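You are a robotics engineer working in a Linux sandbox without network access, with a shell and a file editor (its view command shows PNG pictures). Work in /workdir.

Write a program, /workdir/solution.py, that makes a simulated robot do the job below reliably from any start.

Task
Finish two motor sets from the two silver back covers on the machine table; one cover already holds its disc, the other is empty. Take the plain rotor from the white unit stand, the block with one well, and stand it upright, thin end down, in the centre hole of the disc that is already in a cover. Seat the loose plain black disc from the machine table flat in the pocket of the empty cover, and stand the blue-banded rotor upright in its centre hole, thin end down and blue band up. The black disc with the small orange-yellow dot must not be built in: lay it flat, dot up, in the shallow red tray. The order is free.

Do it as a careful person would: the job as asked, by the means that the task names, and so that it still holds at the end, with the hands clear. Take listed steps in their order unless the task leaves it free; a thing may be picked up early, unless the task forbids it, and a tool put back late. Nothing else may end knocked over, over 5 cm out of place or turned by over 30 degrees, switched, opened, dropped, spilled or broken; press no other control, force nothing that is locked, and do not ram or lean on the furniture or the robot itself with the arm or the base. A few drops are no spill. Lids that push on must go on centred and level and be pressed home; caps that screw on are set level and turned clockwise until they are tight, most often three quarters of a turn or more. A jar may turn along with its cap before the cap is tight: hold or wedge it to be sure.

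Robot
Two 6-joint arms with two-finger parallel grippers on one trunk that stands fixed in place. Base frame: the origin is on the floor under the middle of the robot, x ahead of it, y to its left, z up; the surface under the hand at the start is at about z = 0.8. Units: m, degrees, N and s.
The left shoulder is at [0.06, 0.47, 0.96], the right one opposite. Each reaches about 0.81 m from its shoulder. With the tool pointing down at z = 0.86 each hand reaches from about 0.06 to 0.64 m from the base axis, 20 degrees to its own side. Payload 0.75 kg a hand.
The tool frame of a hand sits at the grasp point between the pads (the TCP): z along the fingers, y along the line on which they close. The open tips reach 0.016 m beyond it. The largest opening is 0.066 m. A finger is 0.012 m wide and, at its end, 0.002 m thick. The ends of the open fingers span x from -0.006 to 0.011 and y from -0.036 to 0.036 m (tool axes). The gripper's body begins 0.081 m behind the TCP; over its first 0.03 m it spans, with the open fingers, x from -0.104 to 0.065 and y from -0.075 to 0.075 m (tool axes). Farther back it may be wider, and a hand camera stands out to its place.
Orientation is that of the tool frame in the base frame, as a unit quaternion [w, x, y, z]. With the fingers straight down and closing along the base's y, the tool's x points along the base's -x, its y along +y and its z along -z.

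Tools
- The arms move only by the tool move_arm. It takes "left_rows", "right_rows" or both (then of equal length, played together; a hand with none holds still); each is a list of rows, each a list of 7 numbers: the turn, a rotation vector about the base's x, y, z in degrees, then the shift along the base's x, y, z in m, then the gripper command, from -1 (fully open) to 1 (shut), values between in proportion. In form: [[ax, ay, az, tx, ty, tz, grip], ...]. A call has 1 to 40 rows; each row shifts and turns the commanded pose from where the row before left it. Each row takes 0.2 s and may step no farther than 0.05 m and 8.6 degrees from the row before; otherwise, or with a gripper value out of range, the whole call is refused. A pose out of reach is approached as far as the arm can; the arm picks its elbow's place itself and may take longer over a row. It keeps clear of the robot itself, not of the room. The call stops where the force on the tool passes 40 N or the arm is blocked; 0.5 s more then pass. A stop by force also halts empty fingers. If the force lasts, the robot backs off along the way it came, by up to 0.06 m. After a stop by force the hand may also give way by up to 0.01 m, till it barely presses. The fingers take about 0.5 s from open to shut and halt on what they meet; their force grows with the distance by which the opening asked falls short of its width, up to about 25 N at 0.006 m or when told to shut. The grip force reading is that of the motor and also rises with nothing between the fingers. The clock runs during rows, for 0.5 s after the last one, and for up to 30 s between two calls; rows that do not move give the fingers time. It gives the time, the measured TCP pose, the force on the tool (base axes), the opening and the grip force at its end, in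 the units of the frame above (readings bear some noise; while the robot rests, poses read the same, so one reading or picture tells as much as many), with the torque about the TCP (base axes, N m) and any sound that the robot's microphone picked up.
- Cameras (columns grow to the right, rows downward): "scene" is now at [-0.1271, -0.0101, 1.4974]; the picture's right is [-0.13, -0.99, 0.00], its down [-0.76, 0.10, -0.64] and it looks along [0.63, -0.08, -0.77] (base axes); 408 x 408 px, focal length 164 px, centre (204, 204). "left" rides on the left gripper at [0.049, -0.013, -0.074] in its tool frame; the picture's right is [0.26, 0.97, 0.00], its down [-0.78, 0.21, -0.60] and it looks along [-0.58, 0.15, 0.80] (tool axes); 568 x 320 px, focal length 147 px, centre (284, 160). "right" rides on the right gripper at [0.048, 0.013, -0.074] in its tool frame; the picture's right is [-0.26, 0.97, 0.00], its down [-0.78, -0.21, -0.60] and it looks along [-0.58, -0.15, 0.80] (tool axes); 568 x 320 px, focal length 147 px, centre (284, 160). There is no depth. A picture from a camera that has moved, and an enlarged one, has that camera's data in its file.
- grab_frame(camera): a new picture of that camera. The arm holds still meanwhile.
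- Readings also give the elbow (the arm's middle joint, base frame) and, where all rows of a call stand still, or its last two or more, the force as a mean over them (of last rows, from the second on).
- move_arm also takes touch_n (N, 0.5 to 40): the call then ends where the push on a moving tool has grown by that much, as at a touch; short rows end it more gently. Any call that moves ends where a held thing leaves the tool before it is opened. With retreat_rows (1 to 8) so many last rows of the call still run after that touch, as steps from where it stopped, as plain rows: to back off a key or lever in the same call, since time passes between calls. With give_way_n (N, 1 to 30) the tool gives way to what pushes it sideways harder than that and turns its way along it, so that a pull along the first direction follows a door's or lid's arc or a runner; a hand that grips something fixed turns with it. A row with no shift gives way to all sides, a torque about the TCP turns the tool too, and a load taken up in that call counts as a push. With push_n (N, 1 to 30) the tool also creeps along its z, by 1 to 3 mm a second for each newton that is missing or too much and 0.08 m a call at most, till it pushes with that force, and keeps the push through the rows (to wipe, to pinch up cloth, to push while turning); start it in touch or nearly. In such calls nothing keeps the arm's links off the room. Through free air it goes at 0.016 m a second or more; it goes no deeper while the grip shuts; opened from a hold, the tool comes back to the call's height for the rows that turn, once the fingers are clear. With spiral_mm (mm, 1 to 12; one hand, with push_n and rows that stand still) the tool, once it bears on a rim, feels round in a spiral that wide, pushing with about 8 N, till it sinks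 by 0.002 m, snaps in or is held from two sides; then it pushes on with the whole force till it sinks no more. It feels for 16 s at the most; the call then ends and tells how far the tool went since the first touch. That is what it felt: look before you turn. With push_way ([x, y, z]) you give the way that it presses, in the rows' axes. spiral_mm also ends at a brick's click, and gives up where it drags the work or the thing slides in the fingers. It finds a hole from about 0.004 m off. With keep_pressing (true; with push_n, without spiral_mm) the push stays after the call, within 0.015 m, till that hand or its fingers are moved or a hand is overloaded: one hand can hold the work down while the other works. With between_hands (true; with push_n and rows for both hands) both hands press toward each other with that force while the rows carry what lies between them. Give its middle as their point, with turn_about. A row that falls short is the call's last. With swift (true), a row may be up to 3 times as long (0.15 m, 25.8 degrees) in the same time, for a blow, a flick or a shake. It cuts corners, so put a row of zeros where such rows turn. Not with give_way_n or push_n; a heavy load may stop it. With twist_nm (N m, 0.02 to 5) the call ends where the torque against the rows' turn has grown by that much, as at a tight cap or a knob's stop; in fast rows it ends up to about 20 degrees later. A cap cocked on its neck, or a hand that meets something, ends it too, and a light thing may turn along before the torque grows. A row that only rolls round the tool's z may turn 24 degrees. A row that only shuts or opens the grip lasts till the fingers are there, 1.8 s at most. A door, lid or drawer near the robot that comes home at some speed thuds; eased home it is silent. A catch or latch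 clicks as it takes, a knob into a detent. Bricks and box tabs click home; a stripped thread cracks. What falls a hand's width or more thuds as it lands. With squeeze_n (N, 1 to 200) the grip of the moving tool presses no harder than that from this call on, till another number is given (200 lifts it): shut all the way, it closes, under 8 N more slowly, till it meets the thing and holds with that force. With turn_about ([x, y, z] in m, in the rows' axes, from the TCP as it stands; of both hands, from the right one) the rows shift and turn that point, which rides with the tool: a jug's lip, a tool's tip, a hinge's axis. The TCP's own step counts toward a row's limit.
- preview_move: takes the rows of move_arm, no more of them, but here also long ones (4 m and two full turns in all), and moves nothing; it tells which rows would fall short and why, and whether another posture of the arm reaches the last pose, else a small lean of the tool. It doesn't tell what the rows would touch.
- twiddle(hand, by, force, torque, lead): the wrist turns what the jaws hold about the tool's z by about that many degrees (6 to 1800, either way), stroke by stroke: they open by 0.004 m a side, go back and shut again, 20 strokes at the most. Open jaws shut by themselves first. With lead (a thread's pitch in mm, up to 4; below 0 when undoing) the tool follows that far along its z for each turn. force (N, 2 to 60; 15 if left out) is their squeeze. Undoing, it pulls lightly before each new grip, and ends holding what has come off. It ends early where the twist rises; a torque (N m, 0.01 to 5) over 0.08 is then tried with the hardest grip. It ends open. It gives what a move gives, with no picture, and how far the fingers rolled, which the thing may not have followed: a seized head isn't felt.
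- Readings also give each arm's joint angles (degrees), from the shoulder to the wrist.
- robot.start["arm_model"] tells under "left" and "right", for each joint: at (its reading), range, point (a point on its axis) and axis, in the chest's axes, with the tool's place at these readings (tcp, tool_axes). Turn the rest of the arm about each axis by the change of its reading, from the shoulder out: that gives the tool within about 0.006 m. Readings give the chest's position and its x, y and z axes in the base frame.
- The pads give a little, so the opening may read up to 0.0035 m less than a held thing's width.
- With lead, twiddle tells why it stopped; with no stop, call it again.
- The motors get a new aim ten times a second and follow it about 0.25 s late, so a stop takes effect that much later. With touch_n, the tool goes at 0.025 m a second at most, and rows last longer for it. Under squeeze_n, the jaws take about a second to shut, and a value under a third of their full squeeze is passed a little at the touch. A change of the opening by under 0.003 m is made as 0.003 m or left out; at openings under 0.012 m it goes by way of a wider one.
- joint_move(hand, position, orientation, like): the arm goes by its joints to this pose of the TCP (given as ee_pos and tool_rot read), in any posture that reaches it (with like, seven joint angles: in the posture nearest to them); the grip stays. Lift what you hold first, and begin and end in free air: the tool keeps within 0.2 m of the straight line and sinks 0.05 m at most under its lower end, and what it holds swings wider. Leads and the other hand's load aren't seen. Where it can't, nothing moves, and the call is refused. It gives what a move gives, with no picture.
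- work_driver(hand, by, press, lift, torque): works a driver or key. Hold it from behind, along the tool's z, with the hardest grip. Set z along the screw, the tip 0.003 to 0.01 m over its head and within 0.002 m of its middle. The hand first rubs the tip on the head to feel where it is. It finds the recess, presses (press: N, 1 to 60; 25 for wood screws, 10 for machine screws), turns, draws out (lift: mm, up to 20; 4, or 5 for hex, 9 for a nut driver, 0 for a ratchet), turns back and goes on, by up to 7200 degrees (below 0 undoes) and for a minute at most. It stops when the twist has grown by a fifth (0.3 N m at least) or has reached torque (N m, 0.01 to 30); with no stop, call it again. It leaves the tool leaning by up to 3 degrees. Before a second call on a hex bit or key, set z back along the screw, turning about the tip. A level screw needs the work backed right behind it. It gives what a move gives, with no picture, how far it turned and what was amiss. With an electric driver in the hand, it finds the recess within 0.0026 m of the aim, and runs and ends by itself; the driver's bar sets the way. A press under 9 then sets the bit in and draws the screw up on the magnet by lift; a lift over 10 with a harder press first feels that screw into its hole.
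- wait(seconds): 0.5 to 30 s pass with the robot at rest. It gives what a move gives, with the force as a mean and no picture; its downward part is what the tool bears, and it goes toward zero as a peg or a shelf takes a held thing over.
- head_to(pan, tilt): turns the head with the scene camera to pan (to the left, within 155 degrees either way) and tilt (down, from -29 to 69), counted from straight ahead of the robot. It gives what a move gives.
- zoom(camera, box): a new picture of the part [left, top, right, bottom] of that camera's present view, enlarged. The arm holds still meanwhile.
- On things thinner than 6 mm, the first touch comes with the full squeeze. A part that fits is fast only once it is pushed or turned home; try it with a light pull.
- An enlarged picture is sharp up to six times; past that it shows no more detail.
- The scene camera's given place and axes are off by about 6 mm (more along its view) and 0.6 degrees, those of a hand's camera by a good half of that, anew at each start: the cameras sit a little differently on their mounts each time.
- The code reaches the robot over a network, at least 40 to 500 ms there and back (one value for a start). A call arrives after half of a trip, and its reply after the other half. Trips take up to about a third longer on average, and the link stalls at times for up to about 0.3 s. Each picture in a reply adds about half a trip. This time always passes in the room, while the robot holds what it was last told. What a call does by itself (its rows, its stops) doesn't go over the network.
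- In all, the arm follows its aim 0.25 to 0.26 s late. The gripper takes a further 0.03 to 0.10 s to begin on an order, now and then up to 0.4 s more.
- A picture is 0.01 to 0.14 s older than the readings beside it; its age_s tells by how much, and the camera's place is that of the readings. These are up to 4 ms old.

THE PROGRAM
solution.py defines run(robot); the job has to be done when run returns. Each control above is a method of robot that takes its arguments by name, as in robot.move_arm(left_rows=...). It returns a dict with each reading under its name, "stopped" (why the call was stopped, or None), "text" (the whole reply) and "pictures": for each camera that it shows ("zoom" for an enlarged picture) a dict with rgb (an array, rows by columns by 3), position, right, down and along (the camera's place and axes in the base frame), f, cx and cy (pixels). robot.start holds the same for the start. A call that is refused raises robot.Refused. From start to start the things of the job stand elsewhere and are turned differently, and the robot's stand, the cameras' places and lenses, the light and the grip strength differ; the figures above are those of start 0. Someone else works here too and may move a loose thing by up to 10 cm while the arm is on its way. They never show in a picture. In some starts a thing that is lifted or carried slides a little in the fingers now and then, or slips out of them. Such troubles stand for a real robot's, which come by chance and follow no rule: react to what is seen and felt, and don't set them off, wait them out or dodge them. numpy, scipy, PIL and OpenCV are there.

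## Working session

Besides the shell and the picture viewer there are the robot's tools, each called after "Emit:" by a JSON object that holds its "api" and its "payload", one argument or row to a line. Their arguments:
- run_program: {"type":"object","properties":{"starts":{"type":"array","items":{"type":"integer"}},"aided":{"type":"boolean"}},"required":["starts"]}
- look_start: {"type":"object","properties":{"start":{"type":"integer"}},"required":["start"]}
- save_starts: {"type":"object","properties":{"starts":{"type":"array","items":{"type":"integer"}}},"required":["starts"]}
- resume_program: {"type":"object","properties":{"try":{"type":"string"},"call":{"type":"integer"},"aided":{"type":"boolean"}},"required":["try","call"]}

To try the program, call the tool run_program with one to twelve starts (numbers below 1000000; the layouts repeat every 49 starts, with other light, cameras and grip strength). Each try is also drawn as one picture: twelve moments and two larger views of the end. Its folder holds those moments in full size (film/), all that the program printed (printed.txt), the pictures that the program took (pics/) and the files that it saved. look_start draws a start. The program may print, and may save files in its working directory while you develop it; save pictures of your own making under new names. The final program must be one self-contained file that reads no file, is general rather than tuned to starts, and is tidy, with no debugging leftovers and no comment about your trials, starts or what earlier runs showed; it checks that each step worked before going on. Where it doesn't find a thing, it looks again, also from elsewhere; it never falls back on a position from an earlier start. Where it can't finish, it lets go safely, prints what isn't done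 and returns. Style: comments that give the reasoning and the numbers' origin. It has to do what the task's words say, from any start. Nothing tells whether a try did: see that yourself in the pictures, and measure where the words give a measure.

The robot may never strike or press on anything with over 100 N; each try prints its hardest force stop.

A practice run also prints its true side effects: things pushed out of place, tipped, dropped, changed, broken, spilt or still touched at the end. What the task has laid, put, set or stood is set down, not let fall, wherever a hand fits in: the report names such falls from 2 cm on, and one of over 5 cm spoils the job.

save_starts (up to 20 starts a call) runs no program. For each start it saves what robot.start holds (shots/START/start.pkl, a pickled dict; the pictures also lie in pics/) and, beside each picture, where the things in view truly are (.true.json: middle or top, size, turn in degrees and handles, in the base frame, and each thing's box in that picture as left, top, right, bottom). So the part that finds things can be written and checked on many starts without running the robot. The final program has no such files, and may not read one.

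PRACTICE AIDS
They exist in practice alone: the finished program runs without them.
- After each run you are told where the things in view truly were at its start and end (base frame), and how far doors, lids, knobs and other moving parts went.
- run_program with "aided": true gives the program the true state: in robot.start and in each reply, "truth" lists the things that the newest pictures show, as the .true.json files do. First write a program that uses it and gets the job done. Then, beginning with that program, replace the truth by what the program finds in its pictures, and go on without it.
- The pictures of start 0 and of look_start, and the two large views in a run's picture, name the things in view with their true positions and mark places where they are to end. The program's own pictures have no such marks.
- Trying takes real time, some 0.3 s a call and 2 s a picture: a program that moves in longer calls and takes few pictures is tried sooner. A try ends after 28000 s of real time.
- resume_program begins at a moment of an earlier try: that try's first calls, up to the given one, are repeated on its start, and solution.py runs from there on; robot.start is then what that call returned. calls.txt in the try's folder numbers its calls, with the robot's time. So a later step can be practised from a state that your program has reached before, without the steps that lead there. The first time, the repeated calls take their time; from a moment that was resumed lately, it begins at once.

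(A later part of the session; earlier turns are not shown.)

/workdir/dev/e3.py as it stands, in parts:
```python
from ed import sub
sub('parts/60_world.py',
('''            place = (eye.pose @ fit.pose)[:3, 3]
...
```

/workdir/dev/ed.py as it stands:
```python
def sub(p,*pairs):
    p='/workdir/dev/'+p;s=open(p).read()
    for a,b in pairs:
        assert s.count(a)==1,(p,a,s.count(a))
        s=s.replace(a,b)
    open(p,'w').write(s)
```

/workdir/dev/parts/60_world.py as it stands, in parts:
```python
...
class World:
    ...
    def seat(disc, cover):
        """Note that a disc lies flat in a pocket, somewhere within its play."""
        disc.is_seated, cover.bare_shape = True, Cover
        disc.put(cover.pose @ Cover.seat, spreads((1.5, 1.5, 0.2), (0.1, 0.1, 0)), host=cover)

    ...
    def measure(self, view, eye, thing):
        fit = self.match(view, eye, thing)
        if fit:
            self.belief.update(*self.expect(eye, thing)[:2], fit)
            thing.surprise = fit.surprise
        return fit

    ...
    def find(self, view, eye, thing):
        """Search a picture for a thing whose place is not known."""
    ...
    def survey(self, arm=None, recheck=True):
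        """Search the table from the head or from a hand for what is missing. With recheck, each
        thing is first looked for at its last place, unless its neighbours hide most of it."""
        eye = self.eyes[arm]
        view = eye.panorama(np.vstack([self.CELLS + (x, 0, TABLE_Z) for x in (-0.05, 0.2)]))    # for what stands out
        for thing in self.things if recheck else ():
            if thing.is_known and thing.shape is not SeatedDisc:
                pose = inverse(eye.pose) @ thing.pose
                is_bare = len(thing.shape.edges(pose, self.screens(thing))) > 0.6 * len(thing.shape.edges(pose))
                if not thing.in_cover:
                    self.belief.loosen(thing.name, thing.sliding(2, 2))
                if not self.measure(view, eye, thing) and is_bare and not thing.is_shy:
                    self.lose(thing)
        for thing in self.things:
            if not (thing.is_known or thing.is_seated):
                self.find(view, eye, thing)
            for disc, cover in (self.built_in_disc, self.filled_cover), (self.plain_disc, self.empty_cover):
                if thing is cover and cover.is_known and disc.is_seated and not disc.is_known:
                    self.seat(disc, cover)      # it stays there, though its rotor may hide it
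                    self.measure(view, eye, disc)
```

```bash
cd /workdir/dev; cat parts/80_job.py
```

```text
# ---------------------------------------------------------------- the job

class Job:
    """Takes, carries and sets down; every step is checked with a camera before the next."""

    ATTEMPTS, RETRIES, ROUNDS = 8, 5, 70    # grips on one thing, tries with one grip, steps in all
    # Places and headings of the left hand, mirrored for the right, that overlook half the table.
    LOOKOUTS = [((0.46, 0.24, 1.06), -50 * DEG), ((0.42, 0.12, 1.06), 0.0)]

    def __init__(self, robot):
        self.world = world = World(robot)
        self.planner, self.errors = Planner(world), (Trouble, robot.Refused)
        # What goes where, in this order: no rotor stands in the way of the first one, and the
        # pocket is filled before the dotted disc passes over it and might fall in.
        self.anchors = {world.plain_rotor: world.built_in_disc, world.plain_disc: world.empty_cover,
                        world.dotted_disc: world.tray, world.blue_rotor: world.plain_disc}
        self.attempts, self.retries, self.searches = collections.Counter(), 0, 0
        self.relays = collections.Counter()     # tries left to take up a thing that fell into its berth

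    def has_berth(self, thing):
        """Whether the place for a thing is known and, for the blue-banded rotor, built."""
        anchor = self.anchors[thing]
        return self.is_done(anchor) if anchor in self.anchors else anchor.is_known

    def is_done(self, thing):
        anchor = self.anchors[thing]
        if not thing.is_known or thing.holder or not self.has_berth(thing):
            return False
        pose = inverse(anchor.pose) @ thing.pose
        if anchor is self.world.tray:
            return Tray.holds(pose) and tilt_of(pose) < 4 * DEG
        if is_disc(thing):
            return thing.is_seated and thing.host is anchor
        foot = apply(pose, Rotor.FOOT * UP)
        return np.hypot(*foot[:2]) < 4 * MM and foot[2] < -15 * MM and tilt_of(pose) < 6 * DEG

    def berth_of(self, thing):
        anchor = self.anchors[thing]
        if anchor is self.world.tray:
            places = apply(frame(axes=anchor.pose[:3, :3]), [(x * MM, y * MM, Tray.FLOOR + Disc.THICKNESS)
                                                             for x in (-22, 0, 22) for y in (-22, 0, 22)])
            return Berth(anchor, [frame(place, turn) for place in places for turn in HEADINGS], rise=45 * MM)
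        if is_disc(thing):      # the pocket has no room for fingers, so they come to rest on its rim
            place, touching = (Cover.TOP - RIM_BELOW_TIPS + Disc.THICKNESS) * UP, (anchor,)
            return Berth(anchor, [frame(place, turn) for turn in HEADINGS], touching)
        place, touching = -(Cover.seat[2, 3] + Rotor.FOOT) * UP, (anchor, anchor.host)
        return Berth(anchor, [frame(place, turn) for turn in HEADINGS], touching, rise=45 * MM)

    def park(self, arm):
        """Beside the work, where the head sees past the arm."""
        place = 0.33, np.sign(arm.chain.shoulder[1]) * 0.44, 1.04
        if np.linalg.norm(arm.tool[:3, 3] - place) > 0.03:
            self.planner.travel(arm, frame(place, attitude(0, 0)))

    def make_way(self, arm):
        for other in self.world.arms:
            if other is not arm:
                self.park(other)

    def take(self, thing, arm, grip, stance):
        world, part = self.world, inverse(grip)
        out = way_out(thing, thing.pose, thing.pose @ stance @ grip)

        def short_of_it(share, more=0.0):
            """The pose at which the thing would lie in a hand that is still on its way in."""
            return shifted(thing.pose, share * out + more * unit(out))

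        arm.set_jaws(opening_for(thing))
        stands = [short_of_it(1, more) @ stance @ grip for more in (0.05, 0.025, 0)]
        self.planner.travel(arm, next((tool for tool in stands if arm.joints_for(tool) is not None), stands[-1]))
        world.measure_fingers(arm)
        world.confirm(arm, thing)
        world.look_round(arm, 2, thing)
        arm.line(part, short_of_it(1))
        world.confirm(arm, thing)
        arm.settle(part, short_of_it(1), spreads((1.5, 1.5, 3), (1.5, 1.5, 4)))
        out = way_out(thing, thing.pose, arm.tool)
        arm.line(part, short_of_it(0, 2 * MM), step=5 * MM)
        world.confirm(arm, thing)
        arm.settle(part, thing.pose, spreads((1.2, 1.2, 0.8) if is_disc(thing) else 2, (1.5, 1.5, 4)))
        arm.set_jaws(0)
        # The jaws centre the thing. Its y is laid along them, as it can slide only across that.
        local = inverse(arm.tool) @ thing.pose
        across = unit(np.cross([0, 1, 0], local[:3, 2]))
        local = frame(local[:3, 3] * [1, 0, 1], np.c_[across, np.cross(local[:3, 2], across), local[:3, 2]])
        thing.put(arm.tool @ local, spreads((1, 0.5, 1), (1.5, 2, 0)), arm)
        arm.held, arm.held_width, self.retries = thing, 2 * thing.shape.RADIUS - 1.5 * MM, 0
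        self.check_hold(arm)
        self.relays[thing] = 0

    def check_hold(self, arm):
        self.check_width(arm)
        self.world.confirm(arm, arm.held)

    def check_width(self, arm):
        """The pads give by up to 3.5 mm. A rotor that slides down is caught by its thin shaft."""
        thing, reading = arm.held, f"the fingers, which read {arm.opening / MM:.0f} mm"
        if abs(arm.opening - arm.held_width) < 4 * MM:
            return
        if not is_disc(thing) and arm.opening > 8 * MM:
            self.world.find_in_hand(arm)
            raise Trouble(f"the {thing.name} has slid in {reading}")
        if thing is self.world.dotted_disc and thing.place[2] > TABLE_Z + 25 * MM:
            self.relays[thing] = 2      # even if it has landed in the tray, it is to be laid there
        self.world.lose(thing)
        raise Trouble(f"the {thing.name} is not in {reading}")

    def lift(self, arm):
        """Straight up until the load is clear. Only a rotor in a hole has to keep its own line."""
        thing = arm.held
        if is_lying(thing, thing.pose) and thing.lowest < TABLE_Z + 4 * MM:
            shift = self.planner.way_in(arm, thing, thing.pose, inverse(thing.local))[1]
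            if shift.any():
                arm.drag(shift)
                self.check_hold(arm)
        if is_disc(thing) or tilt_of(thing.pose) > 25 * DEG:
            way, tolerance = UP, spreads((3, 3, 0.3), (1, 1, 3))
        else:
            way, tolerance = thing.pose[:3, 2], spreads(0.1, (0.1, 0.1, 3))
        goal = shifted(thing.pose, self.planner.rise_to_clear(thing) * way)
        for _ in range(3):
            if thing.place[2] > goal[2, 3] - 7 * MM:
                return
            arm.line(thing.local, goal, 4 * MM, tolerance)
        raise Trouble(f"the {thing.name} does not come up")

    def bring_over(self, arm, berth):
        """Carry the load to above a berth. Gives its pose there as a function of the height."""
        grip = inverse(arm.held.local)
        merit, choice = self.planner.best_choice(arm, arm.held, grip, berth)
        if merit == -np.inf:
            raise Trouble(f"the {arm.side} hand cannot set the {arm.held.name} down there")
        self.planner.travel(arm, berth.pose(choice, berth.rise) @ grip)
        return functools.partial(berth.pose, choice)

    def set_down(self, arm, berth):
        world, thing, host = self.world, arm.held, berth.anchor.host or berth.anchor

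        def look():
            self.check_hold(arm)
            return world.confirm(arm, host)

        self.lift(arm)
        self.check_hold(arm)
        goal = self.bring_over(arm, berth)
        look()
        world.look_round(arm, 2, host)
        if not is_disc(thing):
            self.insert(arm, berth.anchor, goal, look)
            self.let_go(arm, host.pose @ Rotor.on_foot, spreads(0.5, (0.7, 0.7, 0)), host)
            world.confirm(arm, host)
            if not world.look(arm, thing):
                world.lose(thing)
                raise Trouble(f"the {thing.name} is not seen upright in its cover")
            return
        arm.line(thing.local, goal(10 * MM))
        if host is world.tray:      # its wall may now hide half of the disc
            self.check_width(arm)
            world.confirm(arm, host)
            self.lower_disc(arm, goal, 4)
            self.let_go(arm, goal(0), spreads((4, 4, 1), (1, 1, 0)), host)
            world.confirm(arm, thing)
        else:
            look()
            self.lower_disc(arm, goal, 0.8)
            self.let_go(arm, host.pose @ Cover.seat, spreads((1.5, 1.5, 0), 0), host)
            self.check_seat(arm, thing)

    def lower_disc(self, arm, goal, play):
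        """Centre it to within the play (mm) for where it passes a pocket's rim, and bring it to rest."""
        part = arm.held.local
        arm.settle(part, shifted(goal(2 * MM), 3.5 * MM * arm.arc(part)), spreads((play, play, 2), (1.5, 1.5, 4)), 8)
        for below in (1.5, 4, 8):
            arm.dip(part, goal(-below * MM))
            if arm.held.place[2] < goal(1.2 * MM)[2, 3]:
                break

    def check_seat(self, arm, disc):
        """A disc that has caught on the pocket's rim slopes by 10 degrees and lies 5 mm too high."""
        world, cover = self.world, disc.host
        world.belief.loosen(disc.name, spreads((1.5, 1.5, 3), (6, 6, 0)))
        world.confirm(arm, cover)
        if not world.look(arm, disc):
            world.lose(disc)
            raise Trouble(f"the {disc.name} does not show in the pocket")
        if disc.local[2, 3] - Cover.seat[2, 3] < 2.5 * MM and tilt_of(disc.local) < 5 * DEG:
            world.seat(disc, cover)
            world.look(arm, cover)

    def push_home(self, disc):
        """Look closely at a disc that lies over the pocket. If it has caught on the rim, the shut
        fingertips push its high edge toward the middle, where it drops in."""
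        cover, height = disc.host, Cover.TOP + 4 * MM

        def point_at(*places):
            arm, axes = self.planner.pointer(places, (disc, cover))
            self.make_way(arm)
            self.planner.travel(arm, frame(places[0], axes) @ inverse(Gripper.POINT))
            return arm, Gripper.POINT @ frame(axes=axes.T)

        arm, _ = point_at(cover.place + 75 * MM * UP)
        self.check_seat(arm, disc)
        if not disc.is_seated:
            high = -unit(disc.pose[:3, 2] * [1, 1, 0])
            start = (disc.place - cover.place) * [1, 1, 0] + (Disc.RADIUS + 12 * MM) * high + height * UP
            end = (Cover.POCKET - 3 * MM) * high + height * UP
            arm, tip = point_at(*(cover.place + place for place in (start + 30 * MM * UP, start, end)))
            self.world.confirm(arm, cover)
            arm.set_jaws(0)
            arm.line(tip, frame(cover.place + start))
            arm.settle(tip, frame(cover.place + start), spreads((3, 3, 1), 5))
            arm.line(tip, frame(cover.place + end), step=2 * MM)
            arm.line(tip, frame(cover.place + 75 * MM * UP))
            arm.set_jaws(opening_for(disc))
            disc.put(cover.pose @ Cover.seat, spreads((1.5, 1.5, 0), 0), host=cover)
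            self.check_seat(arm, disc)

    def insert(self, arm, disc, goal, look):
        """Put the rotor's foot through the disc and on into the bearing in the pocket's floor."""
        world, rotor, cover, depth = self.world, arm.held, disc.host, Cover.seat[2, 3]

        def foot_to(height, back=0.0):
            """The foot, and its goal at a height over the disc's face, or farther back on its arc."""
            foot = rotor.local @ Rotor.foot
            return foot, shifted(goal(depth + height) @ Rotor.foot, aside * [1, 1, 0] + back * arm.arc(foot))

        def height():
            return -arm.miss(arm.joints, *foot_to(0))[0][2]

        def look_twice():
            if not any([look(), world.look(None, cover)]):
                raise Trouble("no camera shows the hole")

        def enters(level, back):
            """Line up for a hole's mouth and dip into it; whether the foot gets past."""
            arm.settle(*foot_to(level - 0.5 * MM, back), spreads((0.6, 0.6, 1.5), (1.5, 1.5, 5)))
            for below in (4.5, 6, 9):
                arm.dip(*foot_to(level - below * MM))
                if height() < level - 2.5 * MM:
                    return True
            return False

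        # The hand's camera is unsure along its line of sight, which the head sees from the side.
        # If the foot still lands on the hub, the hole is felt for all round; the foot's chamfer
        # finds it from 1.5 mm off.
        for aside in np.vstack([0 * UP, 0 * UP, 2.3 * MM * circle(6)[[0, 3, 1, 4, 2, 5]]]):
            arm.line(*foot_to(6 * MM))
            look_twice()
            if enters(0, 3.5 * MM):
                break
        else:
            raise Trouble("the rotor does not go into the disc")
        # The disc has 2 mm of play and now goes along with the foot, but the bearing is in the
        # cover's middle. After a miss, the disc shows where the foot really is.
        aside = aside + cover.place - disc.place
        for around in np.vstack([0 * UP, 1.3 * MM * circle(4), 0 * UP]):
            if enters(-Disc.THICKNESS, 4.5 * MM):
                break
            arm.line(*foot_to(-5 * MM))
            world.belief.loosen(disc.name, disc.sliding(1.5, 0))
            look_twice()
            aside = (rotor.pose @ Rotor.foot)[:3, 3] + cover.place - 2 * disc.place + around
        else:
            raise Trouble("the rotor does not go into the bearing")
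        for _ in range(3):
            arm.line(*foot_to(-depth - 3 * MM), step=3 * MM, learn=False)
            if height() > -depth + 4 * MM:      # it may be home all the same, having slid in the fingers
                look_twice()
            if height() < -depth + 4 * MM:
                return
        raise Trouble("the rotor does not go home")

    def let_go(self, arm, pose, sigma, host=None):
        """Open and draw back; the thing should then be at this pose, give or take sigma."""
        thing, arm.held = arm.held, None
        thing.put(pose, sigma, host=host)
        arm.set_jaws(opening_for(thing))
        arm.shift(way_out(thing, pose, arm.tool) + (30 * MM * UP if is_disc(thing) else 0), step=5 * MM)

    def put_aside(self, arm, berth=None):
        """Lay what a hand holds on a free place of the table. This has to work even unseen."""
        thing = arm.held
        berth = berth or Berth(None, [pose for spare in self.planner.spare_berths(thing) for pose in spare.poses])
        self.lift(arm)
        goal = self.bring_over(arm, berth)
        self.check_width(arm)
        self.world.look_round(arm, 2)
        arm.line(thing.local, goal(10 * MM))
        arm.line(thing.local, goal(-4 * MM), step=3 * MM, learn=False)
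        self.let_go(arm, goal(0), spreads(0.5, 0.3))
        self.world.belief.loosen(thing.name, thing.sliding(5, 5))

    def put_down_here(self, arm):
        """The last resort with a load: lower it where it is, until it meets something."""
        thing = arm.held
        with contextlib.suppress(*self.errors):
            arm.shift((TABLE_Z - thing.lowest) * UP, step=3 * MM, learn=False)
        with contextlib.suppress(*self.errors):
            self.let_go(arm, thing.pose, spreads(5, 5))
        self.world.lose(thing)

    def withdraw(self, arm):
        """Open an empty hand and draw it off whatever it is near: along its fingers, or else up."""
        if arm.grip > 0.9:
            arm.set_jaws(min(arm.opening + 14 * MM, 66 * MM))
        for way in -arm.tool[:3, 2], UP:
            if self.planner.free_room(arm, arm.joints) < 10 * MM:
                with contextlib.suppress(Trouble):
                    arm.shift(52 * MM * way, step=5 * MM)

    def take_stock(self):
        """Clear the head's view and look at everything."""
        for arm in self.world.arms:
            self.withdraw(arm)
            self.park(arm)
            self.world.measure_fingers(arm)
        self.world.survey()

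    def search_by_hand(self):
        """Look for what the head does not find from above either half of the table."""
        self.searches += 1
        for arm in self.world.arms:
            if len(self.world.known()) < len(self.world.things):
                side = np.sign(arm.chain.shoulder[1])
                place, heading = self.LOOKOUTS[self.searches % len(self.LOOKOUTS)]
                self.planner.travel(arm, frame(np.multiply(place, (1, side, 1)), attitude(side * heading, 30 * DEG)))
                self.world.look_round(arm, 3)
                self.world.survey(arm, recheck=False)
                self.park(arm)

    def go_on_with(self, arm):
        """After trouble with a thing in the hand: find its berth again, or else lay it aside."""
        thing = arm.held
        self.check_width(arm)
        self.retries += 1
        if self.retries > self.RETRIES + 2:
            return self.put_down_here(arm)
        self.lift(arm)
        for eye in arm, None:
            if not self.has_berth(thing):
                self.world.survey(eye, recheck=False)
        if self.has_berth(thing) and self.retries < self.RETRIES:
            self.set_down(arm, self.berth_of(thing))
        else:
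            self.put_aside(arm)

    def move(self, thing):
        """Bring a thing to its berth, or to where the other hand reaches it."""
        self.attempts[thing] += 1
        self.relays[thing] -= 1
        if thing.in_cover and thing.host is self.anchors[thing] and np.hypot(*thing.local[:2, 3]) < Cover.POCKET:
            return self.push_home(thing)
        berth = self.berth_of(thing)
        plan = self.planner.plan(thing, berth)
        if not plan:
            self.world.doubt(thing)
            raise Trouble(f"no hand can bring the {thing.name} to its place")
        (arm, grip, stance), spare = plan
        self.make_way(arm)
        self.take(thing, arm, grip, stance)
        if spare:
            self.put_aside(arm, spare)
        else:
            self.set_down(arm, berth)

    def run(self):
        """Work until a look from the head shows all done, or nothing is left to try."""
        world, in_doubt = self.world, True
        for _ in range(self.ROUNDS):
            try:
                laden = next((arm for arm in world.arms if arm.held), None)
                if laden:
                    self.go_on_with(laden)
                    continue
                if in_doubt:
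                    self.take_stock()
                ready = [thing for thing in self.anchors if thing.is_known and self.has_berth(thing)
                         and (self.relays[thing] > 0 or not self.is_done(thing)) and self.attempts[thing] < self.ATTEMPTS]
                if len(world.known()) < len(world.things) and self.searches < (1 if ready else 4):
                    self.search_by_hand()
                elif ready:
                    self.move(min(ready, key=lambda thing: self.attempts[thing] // 3))
                elif in_doubt:
                    break
                in_doubt = not ready
            except self.errors as trouble:
                print(trouble)
                in_doubt = True

    def wind_up(self):
        """Leave nothing in the hands and say what is missing."""
        for arm in self.world.arms:
            if arm.held:
                with contextlib.suppress(*self.errors):
                    self.put_aside(arm)
            if arm.held:
                self.put_down_here(arm)
        for thing, anchor in self.anchors.items():
            if not self.is_done(thing):
                print(f"Not done: the {thing.name} is not seen in place in the {anchor.name}.")


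def run(robot):
    job = Job(robot)
    try:
        job.run()
    finally:
        job.wind_up()
```

```bash
cd /workdir/dev; python3 - <<'E'
from ed import sub
sub('parts/60_world.py', ('''        for thing in self.things:
            if not (thing.is_known or thing.is_seated):
                self.find(view, eye, thing)
            for disc, cover in (self.built_in_disc, self.filled_cover), (self.plain_disc, self.empty_cover):
                if thing is cover and cover.is_known and disc.is_seated and not disc.is_known:
                    self.seat(disc, cover)      # it stays there, though its rotor may hide it
                    self.measure(view, eye, disc)
''', '''        cover_of = {self.built_in_disc: self.filled_cover, self.plain_disc: self.empty_cover}
        for thing in self.things:
            if thing.is_known:
                continue
            if not thing.is_seated:
                self.find(view, eye, thing)
            elif cover_of[thing].is_known:      # it stays in its pocket, though a rotor may hide it
                self.seat(thing, cover_of[thing])
                self.measure(view, eye, thing)
'''))
E
tail -c 300 parts/60_world.py | cat -A | tail -5; cat x_blind.py; ./build.sh x_blind.py; cat st.sh
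```

```text
            if not thing.is_seated:$
                self.find(view, eye, thing)$
            elif cover_of[thing].is_known:      # it stays in its pocket, though a rotor may hide it$
                self.seat(thing, cover_of[thing])$
                self.measure(view, eye, thing)$
# forced failures of looks: a whole look fails now and then, and things are forgotten after steps
_BL = {}
def _rng(world): return _BL.setdefault('r', np.random.default_rng(int(world.arms[0].robot.start['left_ee_pos'][0] * 1e5) + 1))
_look = World.look
def _l(self, arm, thing):
    if _BL.get('left', 0) > 0 and _BL['thing'] is thing:
        _BL['left'] -= 1; _log('BLIND', thing.name); return False
    if _BL.get('n', 0) < 7 and _rng(self).random() < 0.05:
        _BL['n'] = _BL.get('n', 0) + 1; _BL['left'], _BL['thing'] = 1, thing; _log('BLIND', thing.name); return False
    return _look(self, arm, thing)
World.look = _l
_move = Job.move
def _mv(self, thing):
    _move(self, thing); w = self.world; r = _rng(w)
    if r.random() < 0.6 and _BL.get('f', 0) < 4:
        _BL['f'] = _BL.get('f', 0) + 1
        a = self.anchors[thing]; t = [a.host or a, a.host or a, thing, w.things[r.integers(9)]][r.integers(4)]
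        if t.is_known: _log('FORGET', t.name); w.doubt(t); raise Trouble('provoked')
Job.move = _mv
_print2 = print
def print(*a, **k):
    if 'file' in k: return _print(*a, **k)
    _log('PRINT', *a)
    if str(a[0]).startswith('Not'): _print(*a)
#!/bin/bash
# st.sh RUN : one line of events per start
for d in /workdir/runs/$1_start*; do r=$(basename $d); echo "$r: $(./lg.sh $r | awk '/TAKE/{printf " T:%s%s/%s%s", substr($4,1,1), substr($5,1,1), substr($6,1,1), $8} /SET/{printf " S"} / dip /{printf "."} /PUSH/{printf " PUSH"} /DRAG/{printf "d"} /DROP/{printf " DROP"} /HERE/{printf " HERE"} /ASIDE/{printf " ASIDE"} /SEARCH/{printf " SEARCH"} /INHAND/{printf " INHAND"} /STOCK/{printf " |"} /MISSING/{printf " miss:%s",$4} /BLIND/{printf " b:%s%s",substr($4,1,1),substr($5,1,1)} /FORGET/{printf " F:%s%s",substr($4,1,1),substr($5,1,1)} /PRINT/{printf " !"} /Traceback/{printf " CRASH"}')"; done
```

Emit:
{"api": "run_program", "payload": {
  "starts": [36,50,56,65,72,75,76,77],
  "aided": true
}}

```text
start 36: the program ran to its end; ended at 333 s after 195 calls; force stops 0; side effects: none; picture: runs/039_start36/film.png
truly, at the start (base frame, m): rotor middle [0.477, 0.015, 0.912], turned -90.0 degrees; inertia disc bore top [0.415, 0.18, 0.798], turned -102.0 degrees; inertia disc middle [0.303, -0.297, 0.804], turned -127.0 degrees; back cover pocket top [0.431, -0.178, 0.813], turned 138.0 degrees; blue banded rotor middle [0.455, -0.302, 0.82], turned -90.0 degrees; inertia disc bore top [0.303, -0.297, 0.785], turned 56.0 degrees; test disc middle [0.297, 0.025, 0.806], turned 21.0 degrees; red reject tray top [0.69, -0.286, 0.803], turned 29.0 degrees; bench scale middle [0.41, -0.5, 0.809], turned -90.0 degrees; back cover middle [0.431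, -0.178, 0.812], turned 140.0 degrees; bench scale tare button middle [0.324, -0.555, 0.819], slid to -0.0 (shut 0.0, open 0.002); arbor press ram middle [0.66, -0.5, 1.123], slid to 0.0 (shut 0.0, open 0.039); top drawer middle [0.436, 0.576, 0.637], slid to 0.0 (shut 0.0, open 0.34); arbor press lever middle [0.666, -0.545, 1.228], turned to -0.0 degrees (shut 0.0, open 90.0); red reject tray middle [0.69, -0.286, 0.815], turned 29.0 degrees; white unit stand middle [0.477, 0.015, 0.834], turned -90.0 degrees
truly, at the end (base frame, m): rotor middle [0.416, 0.179, 0.88], turned -169.0 degrees; inertia disc bore top [0.416, 0.179, 0.798], turned -102.0 degrees; inertia disc middle [0.432, -0.178, 0.817], turned -114.0 degrees; back cover pocket top [0.431, -0.178, 0.813], turned 138.0 degrees; blue banded rotor middle [0.432, -0.177, 0.88], turned 83.0 degrees; inertia disc bore top [0.432, -0.178, 0.798], turned 69.0 degrees; test disc middle [0.67, -0.295, 0.81], turned -53.0 degrees; red reject tray top [0.69, -0.286, 0.803], turned 29.0 degrees; bench scale tare button middle [0.324, -0.555, 0.819], slid to -0.0 (shut 0.0, open 0.002); bench scale middle [0.41, -0.5, 0.809], turned -90.0 degrees; gauge measure button middle [0.345, -0.718, 0.842], slid to -0.0 (shut 0.0, open 0.004); arbor press ram middle [0.66, -0.5, 1.123], slid to 0.0 (shut 0.0, open 0.039); inertia disc middle [0.416, 0.179, 0.817], turned -90.0 degrees; back cover middle [0.415, 0.18, 0.812], turned -90.0 degrees; back cover middle [0.431, -0.178, 0.812], turned 140.0 degrees; gauge probe middle [0.4, -0.794, 0.955], slid to -0.0 (shut 0.0, open 0.06)
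truly, parts that move: bench scale tare button slides from 0 (shut) to 2 (open) mm: -0 at the start, -0 to -0 on the way, -0 at the end; arbor press ram slides from 0 (shut) to 39 (open) mm: 0 at the start, 0 to 0 on the way, 0 at the end; top drawer slides from 0 (shut) to 340 (open) mm: 0 at the start, 0 to 0 on the way, 0 at the end; arbor press lever turns from 0 (shut) to 90 (open) degrees: -0 at the start, -0 to -0 on the way, -0 at the end; gauge measure button slides from 0 (shut) to 4 (open) mm: -0 at the start, -0 to -0 on the way, -0 at the end; gauge probe slides from 0 (shut) to 60 (open) mm: -0 at the start, -0 to -0 on the way, -0 at the end; index button slides from 0 (shut) to 4 (open) mm: -0 at the start, -0 to -0 on the way, -0 at the end; back button slides from 0 (shut) to 4 (open) mm: -0 at the start, -0 to -0 on the way, -0 at the end

start 50: the program ran to its end; ended at 405 s after 247 calls; force stops 3, the hardest at 40 N; side effects: none; picture: runs/039_start50/film.png
truly, at the start (base frame, m): rotor middle [0.477, 0.015, 0.912], turned -90.0 degrees; inertia disc bore top [0.415, 0.18, 0.798], turned -102.0 degrees; inertia disc middle [0.308, -0.147, 0.804], turned 114.0 degrees; back cover pocket top [0.461, -0.1, 0.813], turned 173.0 degrees; blue banded rotor middle [0.455, -0.302, 0.82], turned -90.0 degrees; inertia disc bore top [0.308, -0.147, 0.785], turned -63.0 degrees; test disc middle [0.323, 0.053, 0.806], turned 171.0 degrees; red reject tray top [0.742, -0.263, 0.803], turned 2.0 degrees; arbor press ram middle [0.66, -0.5, 1.123], slid to 0.0 (shut 0.0, open 0.039); bench scale middle [0.41, -0.5, 0.809], turned -90.0 degrees; bench scale tare button middle [0.324, -0.555, 0.819], slid to -0.0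 (shut 0.0, open 0.002); arbor press lever middle [0.666, -0.545, 1.228], turned to -0.0 degrees (shut 0.0, open 90.0); top drawer middle [0.436, 0.576, 0.637], slid to 0.0 (shut 0.0, open 0.34); back cover middle [0.461, -0.1, 0.812], turned 175.0 degrees; white unit stand middle [0.477, 0.015, 0.834], turned -90.0 degrees
truly, at the end (base frame, m): rotor middle [0.415, 0.179, 0.88], turned -170.0 degrees; inertia disc bore top [0.416, 0.179, 0.798], turned -102.0 degrees; inertia disc middle [0.462, -0.099, 0.817], turned 127.0 degrees; back cover pocket top [0.462, -0.099, 0.813], turned 173.0 degrees; blue banded rotor middle [0.462, -0.098, 0.88], turned 69.0 degrees; inertia disc bore top [0.462, -0.099, 0.798], turned -50.0 degrees; test disc middle [0.719, -0.265, 0.81], turned 153.0 degrees; red reject tray top [0.742, -0.263, 0.803], turned 2.0 degrees; bench scale tare button middle [0.324, -0.555, 0.819], slid to -0.0 (shut 0.0, open 0.002); bench scale middle [0.41, -0.5, 0.809], turned -90.0 degrees; gauge measure button middle [0.345, -0.718, 0.842], slid to -0.0 (shut 0.0, open 0.004); arbor press ram middle [0.66, -0.5, 1.123], slid to 0.0 (shut 0.0, open 0.039); inertia disc middle [0.416, 0.179, 0.817], turned -90.0 degrees; back cover middle [0.415, 0.18, 0.812], turned -90.0 degrees; gauge probe middle [0.4, -0.794, 0.955], slid to -0.0 (shut 0.0, open 0.06); press power switch middle [0.576, 0.2, 0.844], turned to 90.0 degrees (shut 0.0, open 90.0)
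truly, parts that move: arbor press ram slides from 0 (shut) to 39 (open) mm: 0 at the start, 0 to 0 on the way, 0 at the end; bench scale tare button slides from 0 (shut) to 2 (open) mm: -0 at the start, -0 to -0 on the way, -0 at the end; arbor press lever turns from 0 (shut) to 90 (open) degrees: -0 at the start, -0 to -0 on the way, -0 at the end; top drawer slides from 0 (shut) to 340 (open) mm: 0 at the start, 0 to 0 on the way, 0 at the end; gauge measure button slides from 0 (shut) to 4 (open) mm: -0 at the start, -0 to -0 on the way, -0 at the end; gauge probe slides from 0 (shut) to 60 (open) mm: -0 at the start, -0 to -0 on the way, -0 at the end; press power switch turns from 0 (shut) to 90 (open) degrees: 90 at the start, 90 to 90 on the way, 90 at the end; index button slides from 0 (shut) to 4 (open) mm: -0 at the start, -0 to -0 on the way, -0 at the end

start 56: the program ran to its end; ended at 344 s after 233 calls; force stops 0; side effects: none; picture: runs/039_start56/film.png
truly, at the start (base frame, m): rotor middle [0.527, 0.065, 0.912], turned -90.0 degrees; inertia disc bore top [0.465, 0.23, 0.798], turned -102.0 degrees; inertia disc middle [0.364, -0.126, 0.804], turned -146.0 degrees; back cover pocket top [0.519, -0.06, 0.813], turned -172.0 degrees; blue banded rotor middle [0.505, -0.252, 0.82], turned -90.0 degrees; inertia disc bore top [0.364, -0.126, 0.785], turned 37.0 degrees; test disc middle [0.395, 0.14, 0.806], turned 78.0 degrees; red reject tray top [0.713, -0.247, 0.803], turned 118.0 degrees; inertia disc middle [0.465, 0.23, 0.817], turned -90.0 degrees; back cover middle [0.465, 0.23, 0.812], turned -90.0 degrees; white unit stand middle [0.527, 0.065, 0.834], turned -90.0 degrees; back cover middle [0.519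, -0.06, 0.812], turned -170.0 degrees; press power switch middle [0.626, 0.25, 0.844], turned to 90.0 degrees (shut 0.0, open 90.0); red emergency stop middle [0.665, 0.195, 0.858], slid to 0.0 (shut 0.0, open 0.008); counter reset button middle [0.622, 0.3, 0.839], slid to -0.0 (shut 0.0, open 0.004); green rack middle [0.645, 0.01, 0.811], turned -90.0 degrees
truly, at the end (base frame, m): rotor middle [0.464, 0.229, 0.88], turned -106.0 degrees; inertia disc bore top [0.465, 0.23, 0.798], turned -102.0 degrees; inertia disc middle [0.519, -0.057, 0.817], turned -179.0 degrees; back cover pocket top [0.518, -0.057, 0.813], turned -172.0 degrees; blue banded rotor middle [0.519, -0.057, 0.88], turned 70.0 degrees; inertia disc bore top [0.519, -0.057, 0.798], turned 4.0 degrees; test disc middle [0.711, -0.248, 0.81], turned 48.0 degrees; red reject tray top [0.713, -0.247, 0.803], turned 118.0 degrees; bench scale tare button middle [0.374, -0.505, 0.819], slid to -0.0 (shut 0.0, open 0.002); bench scale middle [0.46, -0.45, 0.809], turned -90.0 degrees; gauge measure button middle [0.395, -0.668, 0.842], slid to -0.0 (shut 0.0, open 0.004); inertia disc middle [0.465, 0.23, 0.817], turned -90.0 degrees; back cover middle [0.465, 0.23, 0.812], turned -90.0 degrees; counter reset button middle [0.622, 0.3, 0.839], slid to -0.0 (shut 0.0, open 0.004); arbor press ram middle [0.71, -0.45, 1.123], slid to 0.0 (shut 0.0, open 0.039); press power switch middle [0.626, 0.25, 0.844], turned to 90.0 degrees (shut 0.0, open 90.0)
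truly, parts that move: press power switch turns from 0 (shut) to 90 (open) degrees: 90 at the start, 90 to 90 on the way, 90 at the end; red emergency stop slides from 0 (shut) to 8 (open) mm: 0 at the start, 0 to 0 on the way, 0 at the end; counter reset button slides from 0 (shut) to 4 (open) mm: -0 at the start, -0 to -0 on the way, -0 at the end; bench scale tare button slides from 0 (shut) to 2 (open) mm: -0 at the start, -0 to -0 on the way, -0 at the end; gauge measure button slides from 0 (shut) to 4 (open) mm: -0 at the start, -0 to -0 on the way, -0 at the end; gauge probe slides from 0 (shut) to 60 (open) mm: -0 at the start, -0 to -0 on the way, -0 at the end; arbor press ram slides from 0 (shut) to 39 (open) mm: 0 at the start, 0 to 0 on the way, 0 at the end; index button slides from 0 (shut) to 4 (open) mm: -0 at the start, -0 to -0 on the way, -0 at the end

start 65: the program ran to its end; ended at 378 s after 213 calls; force stops 5, the hardest at 40 N; side effects: none; picture: runs/039_start65/film.png
truly, at the start (base frame, m): rotor middle [0.477, 0.115, 0.912], turned -90.0 degrees; inertia disc bore top [0.415, 0.28, 0.798], turned -102.0 degrees; inertia disc middle [0.304, -0.148, 0.804], turned -123.0 degrees; back cover pocket top [0.435, -0.078, 0.813], turned 8.0 degrees; blue banded rotor middle [0.455, -0.202, 0.82], turned -90.0 degrees; inertia disc bore top [0.304, -0.148, 0.785], turned 60.0 degrees; test disc middle [0.32, 0.173, 0.806], turned -69.0 degrees; red reject tray top [0.712, -0.182, 0.803], turned 92.0 degrees; back cover middle [0.435, -0.078, 0.812], turned 10.0 degrees; top drawer middle [0.436, 0.676, 0.637], slid to 0.0 (shut 0.0, open 0.34); bench scale middle [0.41, -0.4, 0.809], turned -90.0 degrees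; back button middle [0.572, 0.45, 0.839], slid to -0.0 (shut 0.0, open 0.004); white unit stand middle [0.477, 0.115, 0.834], turned -90.0 degrees; bench scale tare button middle [0.324, -0.455, 0.819], slid to -0.0 (shut 0.0, open 0.002); arbor press ram middle [0.66, -0.4, 1.123], slid to 0.0 (shut 0.0, open 0.039); green rack middle [0.595, 0.06, 0.811], turned -90.0 degrees
truly, at the end (base frame, m): rotor middle [0.414, 0.279, 0.88], turned -105.0 degrees; inertia disc bore top [0.415, 0.28, 0.798], turned -101.0 degrees; inertia disc middle [0.435, -0.078, 0.817], turned -125.0 degrees; back cover pocket top [0.435, -0.078, 0.813], turned 8.0 degrees; blue banded rotor middle [0.435, -0.077, 0.88], turned 82.0 degrees; inertia disc bore top [0.435, -0.078, 0.798], turned 58.0 degrees; test disc middle [0.689, -0.204, 0.81], turned -136.0 degrees; red reject tray top [0.712, -0.182, 0.803], turned 92.0 degrees; bench scale tare button middle [0.324, -0.455, 0.819], slid to -0.0 (shut 0.0, open 0.002); bench scale middle [0.41, -0.4, 0.809], turned -90.0 degrees; gauge measure button middle [0.345, -0.618, 0.842], slid to -0.0 (shut 0.0, open 0.004); gauge probe middle [0.4, -0.694, 0.955], slid to -0.0 (shut 0.0, open 0.06); inertia disc middle [0.415, 0.28, 0.817], turned -89.0 degrees; back cover middle [0.415, 0.28, 0.812], turned -90.0 degrees; counter reset button middle [0.572, 0.35, 0.839], slid to -0.0 (shut 0.0, open 0.004); arbor press ram middle [0.66, -0.4, 1.123], slid to 0.0 (shut 0.0, open 0.039)
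truly, parts that move: top drawer slides from 0 (shut) to 340 (open) mm: 0 at the start, 0 to 0 on the way, 0 at the end; back button slides from 0 (shut) to 4 (open) mm: -0 at the start, -0 to -0 on the way, -0 at the end; bench scale tare button slides from 0 (shut) to 2 (open) mm: -0 at the start, -0 to -0 on the way, -0 at the end; arbor press ram slides from 0 (shut) to 39 (open) mm: 0 at the start, 0 to 0 on the way, 0 at the end; gauge measure button slides from 0 (shut) to 4 (open) mm: -0 at the start, -0 to -0 on the way, -0 at the end; gauge probe slides from 0 (shut) to 60 (open) mm: -0 at the start, -0 to -0 on the way, -0 at the end; arbor press lever turns from 0 (shut) to 90 (open) degrees: -0 at the start, -0 to -0 on the way, -0 at the end; counter reset button slides from 0 (shut) to 4 (open) mm: -0 at the start, -0 to -0 on the way, -0 at the end

start 72: the program ran to its end; ended at 402 s after 227 calls; force stops 0; side effects: none; picture: runs/039_start72/film.png
truly, at the start (base frame, m): rotor middle [0.477, 0.115, 0.912], turned -90.0 degrees; inertia disc bore top [0.415, 0.28, 0.798], turned -102.0 degrees; inertia disc middle [0.336, -0.114, 0.804], turned -107.0 degrees; back cover pocket top [0.448, -0.009, 0.813], turned 141.0 degrees; blue banded rotor middle [0.455, -0.203, 0.82], turned -90.0 degrees; inertia disc bore top [0.336, -0.114, 0.785], turned 76.0 degrees; test disc middle [0.309, -0.023, 0.806], turned -133.0 degrees; red reject tray top [0.703, -0.223, 0.803], turned -13.0 degrees; white unit stand middle [0.477, 0.115, 0.834], turned -90.0 degrees; back cover middle [0.448, -0.009, 0.812], turned 143.0 degrees; bench scale middle [0.41, -0.4, 0.809], turned -90.0 degrees; inertia disc middle [0.415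, 0.28, 0.817], turned -90.0 degrees; back cover middle [0.415, 0.28, 0.812], turned -90.0 degrees; bench scale tare button middle [0.324, -0.455, 0.819], slid to -0.0 (shut 0.0, open 0.002); green rack middle [0.595, 0.06, 0.811], turned -90.0 degrees; red emergency stop middle [0.615, 0.245, 0.858], slid to 0.0 (shut 0.0, open 0.008)
truly, at the end (base frame, m): rotor middle [0.416, 0.279, 0.88], turned -107.0 degrees; inertia disc bore top [0.415, 0.279, 0.798], turned -102.0 degrees; inertia disc middle [0.449, -0.008, 0.817], turned -90.0 degrees; back cover pocket top [0.448, -0.009, 0.813], turned 141.0 degrees; blue banded rotor middle [0.449, -0.008, 0.88], turned 83.0 degrees; inertia disc bore top [0.449, -0.008, 0.798], turned 93.0 degrees; test disc middle [0.681, -0.218, 0.81], turned -104.0 degrees; red reject tray top [0.703, -0.223, 0.803], turned -13.0 degrees; bench scale tare button middle [0.324, -0.455, 0.819], slid to -0.0 (shut 0.0, open 0.002); bench scale middle [0.41, -0.4, 0.809], turned -90.0 degrees; gauge measure button middle [0.345, -0.618, 0.842], slid to -0.0 (shut 0.0, open 0.004); gauge probe middle [0.4, -0.694, 0.955], slid to -0.0 (shut 0.0, open 0.06); inertia disc middle [0.415, 0.279, 0.817], turned -90.0 degrees; back cover middle [0.415, 0.28, 0.812], turned -90.0 degrees; counter reset button middle [0.572, 0.35, 0.839], slid to -0.0 (shut 0.0, open 0.004); press power switch middle [0.576, 0.3, 0.844], turned to 90.0 degrees (shut 0.0, open 90.0)
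truly, parts that move: bench scale tare button slides from 0 (shut) to 2 (open) mm: -0 at the start, -0 to -0 on the way, -0 at the end; red emergency stop slides from 0 (shut) to 8 (open) mm: 0 at the start, 0 to 0 on the way, 0 at the end; gauge measure button slides from 0 (shut) to 4 (open) mm: -0 at the start, -0 to -0 on the way, -0 at the end; gauge probe slides from 0 (shut) to 60 (open) mm: -0 at the start, -0 to -0 on the way, -0 at the end; counter reset button slides from 0 (shut) to 4 (open) mm: -0 at the start, -0 to -0 on the way, -0 at the end; arbor press ram slides from 0 (shut) to 39 (open) mm: 0 at the start, 0 to 0 on the way, 0 at the end; back button slides from 0 (shut) to 4 (open) mm: -0 at the start, -0 to -0 on the way, -0 at the end; press button slides from 0 (shut) to 4 (open) mm: -0 at the start, -0 to -0 on the way, -0 at the end

start 75: the program ran to its end; ended at 351 s after 197 calls; force stops 0; side effects: none; picture: runs/039_start75/film.png
truly, at the start (base frame, m): rotor middle [0.477, 0.065, 0.912], turned -90.0 degrees; inertia disc bore top [0.415, 0.23, 0.798], turned -102.0 degrees; inertia disc middle [0.325, -0.144, 0.804], turned 115.0 degrees; back cover pocket top [0.472, -0.067, 0.813], turned -20.0 degrees; blue banded rotor middle [0.455, -0.252, 0.82], turned -90.0 degrees; inertia disc bore top [0.325, -0.144, 0.785], turned -62.0 degrees; test disc middle [0.323, 0.097, 0.806], turned 42.0 degrees; red reject tray top [0.712, -0.23, 0.803], turned 16.0 degrees; back cover middle [0.472, -0.067, 0.812], turned -18.0 degrees; white unit stand middle [0.477, 0.065, 0.834], turned -90.0 degrees; top drawer middle [0.436, 0.626, 0.637], slid to 0.0 (shut 0.0, open 0.34); bench scale middle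 [0.41, -0.45, 0.809], turned -90.0 degrees; green rack middle [0.595, 0.01, 0.811], turned -90.0 degrees; bench scale tare button middle [0.324, -0.505, 0.819], slid to -0.0 (shut 0.0, open 0.002)
truly, at the end (base frame, m): rotor middle [0.415, 0.23, 0.88], turned -94.0 degrees; inertia disc bore top [0.414, 0.23, 0.798], turned -102.0 degrees; inertia disc middle [0.472, -0.067, 0.817], turned 118.0 degrees; back cover pocket top [0.472, -0.067, 0.813], turned -20.0 degrees; blue banded rotor middle [0.472, -0.066, 0.88], turned 83.0 degrees; inertia disc bore top [0.472, -0.067, 0.798], turned -59.0 degrees; test disc middle [0.69, -0.236, 0.81], turned 26.0 degrees; red reject tray top [0.712, -0.23, 0.803], turned 16.0 degrees; bench scale tare button middle [0.324, -0.505, 0.819], slid to -0.0 (shut 0.0, open 0.002); bench scale middle [0.41, -0.45, 0.809], turned -90.0 degrees; gauge measure button middle [0.345, -0.668, 0.842], slid to -0.0 (shut 0.0, open 0.004); inertia disc middle [0.414, 0.23, 0.817], turned -90.0 degrees; back cover middle [0.414, 0.23, 0.812], turned -90.0 degrees; gauge probe middle [0.4, -0.744, 0.955], slid to -0.0 (shut 0.0, open 0.06); arbor press ram middle [0.66, -0.45, 1.123], slid to 0.0 (shut 0.0, open 0.039); press power switch middle [0.576, 0.25, 0.844], turned to 90.0 degrees (shut 0.0, open 90.0)
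truly, parts that move: top drawer slides from 0 (shut) to 340 (open) mm: 0 at the start, 0 to 0 on the way, 0 at the end; bench scale tare button slides from 0 (shut) to 2 (open) mm: -0 at the start, -0 to -0 on the way, -0 at the end; gauge measure button slides from 0 (shut) to 4 (open) mm: -0 at the start, -0 to -0 on the way, -0 at the end; gauge probe slides from 0 (shut) to 60 (open) mm: -0 at the start, -0 to -0 on the way, -0 at the end; arbor press ram slides from 0 (shut) to 39 (open) mm: 0 at the start, 0 to 0 on the way, 0 at the end; arbor press lever turns from 0 (shut) to 90 (open) degrees: -0 at the start, -0 to -0 on the way, -0 at the end; gauge air valve turns from 0 (shut) to 90 (open) degrees: 0 at the start, 0 to 0 on the way, 0 at the end; press power switch turns from 0 (shut) to 90 (open) degrees: 90 at the start, 90 to 90 on the way, 90 at the end

start 76: the program ran to its end; ended at 370 s after 189 calls; force stops 0; side effects: none; picture: runs/039_start76/film.png
truly, at the start (base frame, m): rotor middle [0.477, 0.065, 0.912], turned -90.0 degrees; inertia disc bore top [0.415, 0.23, 0.798], turned -102.0 degrees; inertia disc middle [0.332, -0.169, 0.804], turned 161.0 degrees; back cover pocket top [0.45, -0.138, 0.813], turned -58.0 degrees; blue banded rotor middle [0.455, -0.252, 0.82], turned -90.0 degrees; inertia disc bore top [0.332, -0.169, 0.785], turned -16.0 degrees; test disc middle [0.361, 0.048, 0.806], turned -136.0 degrees; red reject tray top [0.61, -0.21, 0.803], turned -90.0 degrees; back cover middle [0.45, -0.138, 0.812], turned -56.0 degrees; top drawer middle [0.436, 0.626, 0.637], slid to 0.0 (shut 0.0, open 0.34); bench scale middle [0.41, -0.45, 0.809], turned -90.0 degrees; bench scale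 tare button middle [0.324, -0.505, 0.819], slid to -0.0 (shut 0.0, open 0.002); white unit stand middle [0.477, 0.065, 0.834], turned -90.0 degrees; red reject tray middle [0.61, -0.21, 0.815], turned -90.0 degrees; arbor press ram middle [0.66, -0.45, 1.123], slid to 0.0 (shut 0.0, open 0.039)
truly, at the end (base frame, m): rotor middle [0.416, 0.229, 0.88], turned 178.0 degrees; inertia disc bore top [0.416, 0.23, 0.798], turned -102.0 degrees; inertia disc middle [0.447, -0.136, 0.817], turned 163.0 degrees; back cover pocket top [0.447, -0.136, 0.813], turned -59.0 degrees; blue banded rotor middle [0.447, -0.135, 0.88], turned 82.0 degrees; inertia disc bore top [0.447, -0.136, 0.798], turned -14.0 degrees; test disc middle [0.606, -0.21, 0.81], turned -151.0 degrees; red reject tray top [0.61, -0.21, 0.803], turned -90.0 degrees; bench scale tare button middle [0.324, -0.505, 0.819], slid to -0.0 (shut 0.0, open 0.002); bench scale middle [0.41, -0.45, 0.809], turned -90.0 degrees; gauge measure button middle [0.345, -0.668, 0.842], slid to -0.0 (shut 0.0, open 0.004); inertia disc middle [0.416, 0.23, 0.817], turned -90.0 degrees; back cover middle [0.415, 0.23, 0.812], turned -90.0 degrees; gauge probe middle [0.4, -0.744, 0.955], slid to -0.0 (shut 0.0, open 0.06); arbor press ram middle [0.66, -0.45, 1.123], slid to 0.0 (shut 0.0, open 0.039); arbor press lever middle [0.666, -0.495, 1.228], turned to -0.0 degrees (shut 0.0, open 90.0)
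truly, parts that move: top drawer slides from 0 (shut) to 340 (open) mm: 0 at the start, 0 to 0 on the way, 0 at the end; bench scale tare button slides from 0 (shut) to 2 (open) mm: -0 at the start, -0 to -0 on the way, -0 at the end; arbor press ram slides from 0 (shut) to 39 (open) mm: 0 at the start, 0 to 0 on the way, 0 at the end; gauge measure button slides from 0 (shut) to 4 (open) mm: -0 at the start, -0 to -0 on the way, -0 at the end; gauge probe slides from 0 (shut) to 60 (open) mm: -0 at the start, -0 to -0 on the way, -0 at the end; arbor press lever turns from 0 (shut) to 90 (open) degrees: -0 at the start, -0 to -0 on the way, -0 at the end; index button slides from 0 (shut) to 4 (open) mm: -0 at the start, -0 to -0 on the way, -0 at the end; back button slides from 0 (shut) to 4 (open) mm: -0 at the start, -0 to -0 on the way, -0 at the end

start 77: the program ran to its end; ended at 653 s after 384 calls; force stops 0; side effects: none; picture: runs/039_start77/film.png
truly, at the start (base frame, m): rotor middle [0.527, 0.115, 0.912], turned -90.0 degrees; inertia disc bore top [0.465, 0.28, 0.798], turned -102.0 degrees; inertia disc middle [0.39, -0.111, 0.804], turned 40.0 degrees; back cover pocket top [0.489, -0.047, 0.813], turned -100.0 degrees; blue banded rotor middle [0.505, -0.203, 0.82], turned -90.0 degrees; inertia disc bore top [0.39, -0.111, 0.785], turned -137.0 degrees; test disc middle [0.412, 0.151, 0.806], turned -179.0 degrees; red reject tray top [0.719, -0.176, 0.803], turned -65.0 degrees; inertia disc middle [0.465, 0.28, 0.817], turned -90.0 degrees; white unit stand middle [0.527, 0.115, 0.834], turned -90.0 degrees; back cover middle [0.465, 0.28, 0.812], turned -90.0 degrees; back cover middle [0.489, -0.047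, 0.812], turned -98.0 degrees; bench scale middle [0.46, -0.4, 0.809], turned -90.0 degrees; bench scale tare button middle [0.374, -0.455, 0.819], slid to -0.0 (shut 0.0, open 0.002); press power switch middle [0.626, 0.3, 0.844], turned to 90.0 degrees (shut 0.0, open 90.0); red emergency stop middle [0.665, 0.245, 0.858], slid to 0.0 (shut 0.0, open 0.008)
truly, at the end (base frame, m): rotor middle [0.465, 0.28, 0.88], turned -106.0 degrees; inertia disc bore top [0.465, 0.28, 0.798], turned -102.0 degrees; inertia disc middle [0.489, -0.046, 0.817], turned 41.0 degrees; back cover pocket top [0.489, -0.047, 0.813], turned -100.0 degrees; blue banded rotor middle [0.489, -0.046, 0.88], turned 58.0 degrees; inertia disc bore top [0.489, -0.046, 0.798], turned -136.0 degrees; test disc middle [0.698, -0.186, 0.81], turned -173.0 degrees; red reject tray top [0.719, -0.176, 0.803], turned -65.0 degrees; bench scale tare button middle [0.374, -0.455, 0.819], slid to -0.0 (shut 0.0, open 0.002); bench scale middle [0.46, -0.4, 0.809], turned -90.0 degrees; gauge measure button middle [0.395, -0.618, 0.842], slid to -0.0 (shut 0.0, open 0.004); inertia disc middle [0.465, 0.28, 0.817], turned -90.0 degrees; back cover middle [0.465, 0.28, 0.812], turned -90.0 degrees; press power switch middle [0.626, 0.3, 0.844], turned to 90.0 degrees (shut 0.0, open 90.0); arbor press ram middle [0.71, -0.4, 1.123], slid to 0.0 (shut 0.0, open 0.039); red emergency stop middle [0.665, 0.245, 0.858], slid to 0.0 (shut 0.0, open 0.008)
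truly, parts that move: bench scale tare button slides from 0 (shut) to 2 (open) mm: -0 at the start, -0 to -0 on the way, -0 at the end; press power switch turns from 0 (shut) to 90 (open) degrees: 90 at the start, 90 to 90 on the way, 90 at the end; red emergency stop slides from 0 (shut) to 8 (open) mm: 0 at the start, 0 to 0 on the way, 0 at the end; gauge measure button slides from 0 (shut) to 4 (open) mm: -0 at the start, -0 to -0 on the way, -0 at the end; gauge probe slides from 0 (shut) to 60 (open) mm: -0 at the start, -0 to -0 on the way, -0 at the end; arbor press ram slides from 0 (shut) to 39 (open) mm: 0 at the start, 0 to 0 on the way, 0 at the end; back button slides from 0 (shut) to 4 (open) mm: -0 at the start, -0 to -0 on the way, -0 at the end; press button slides from 0 (shut) to 4 (open) mm: -0 at the start, -0 to -0 on the way, -0 at the end
```

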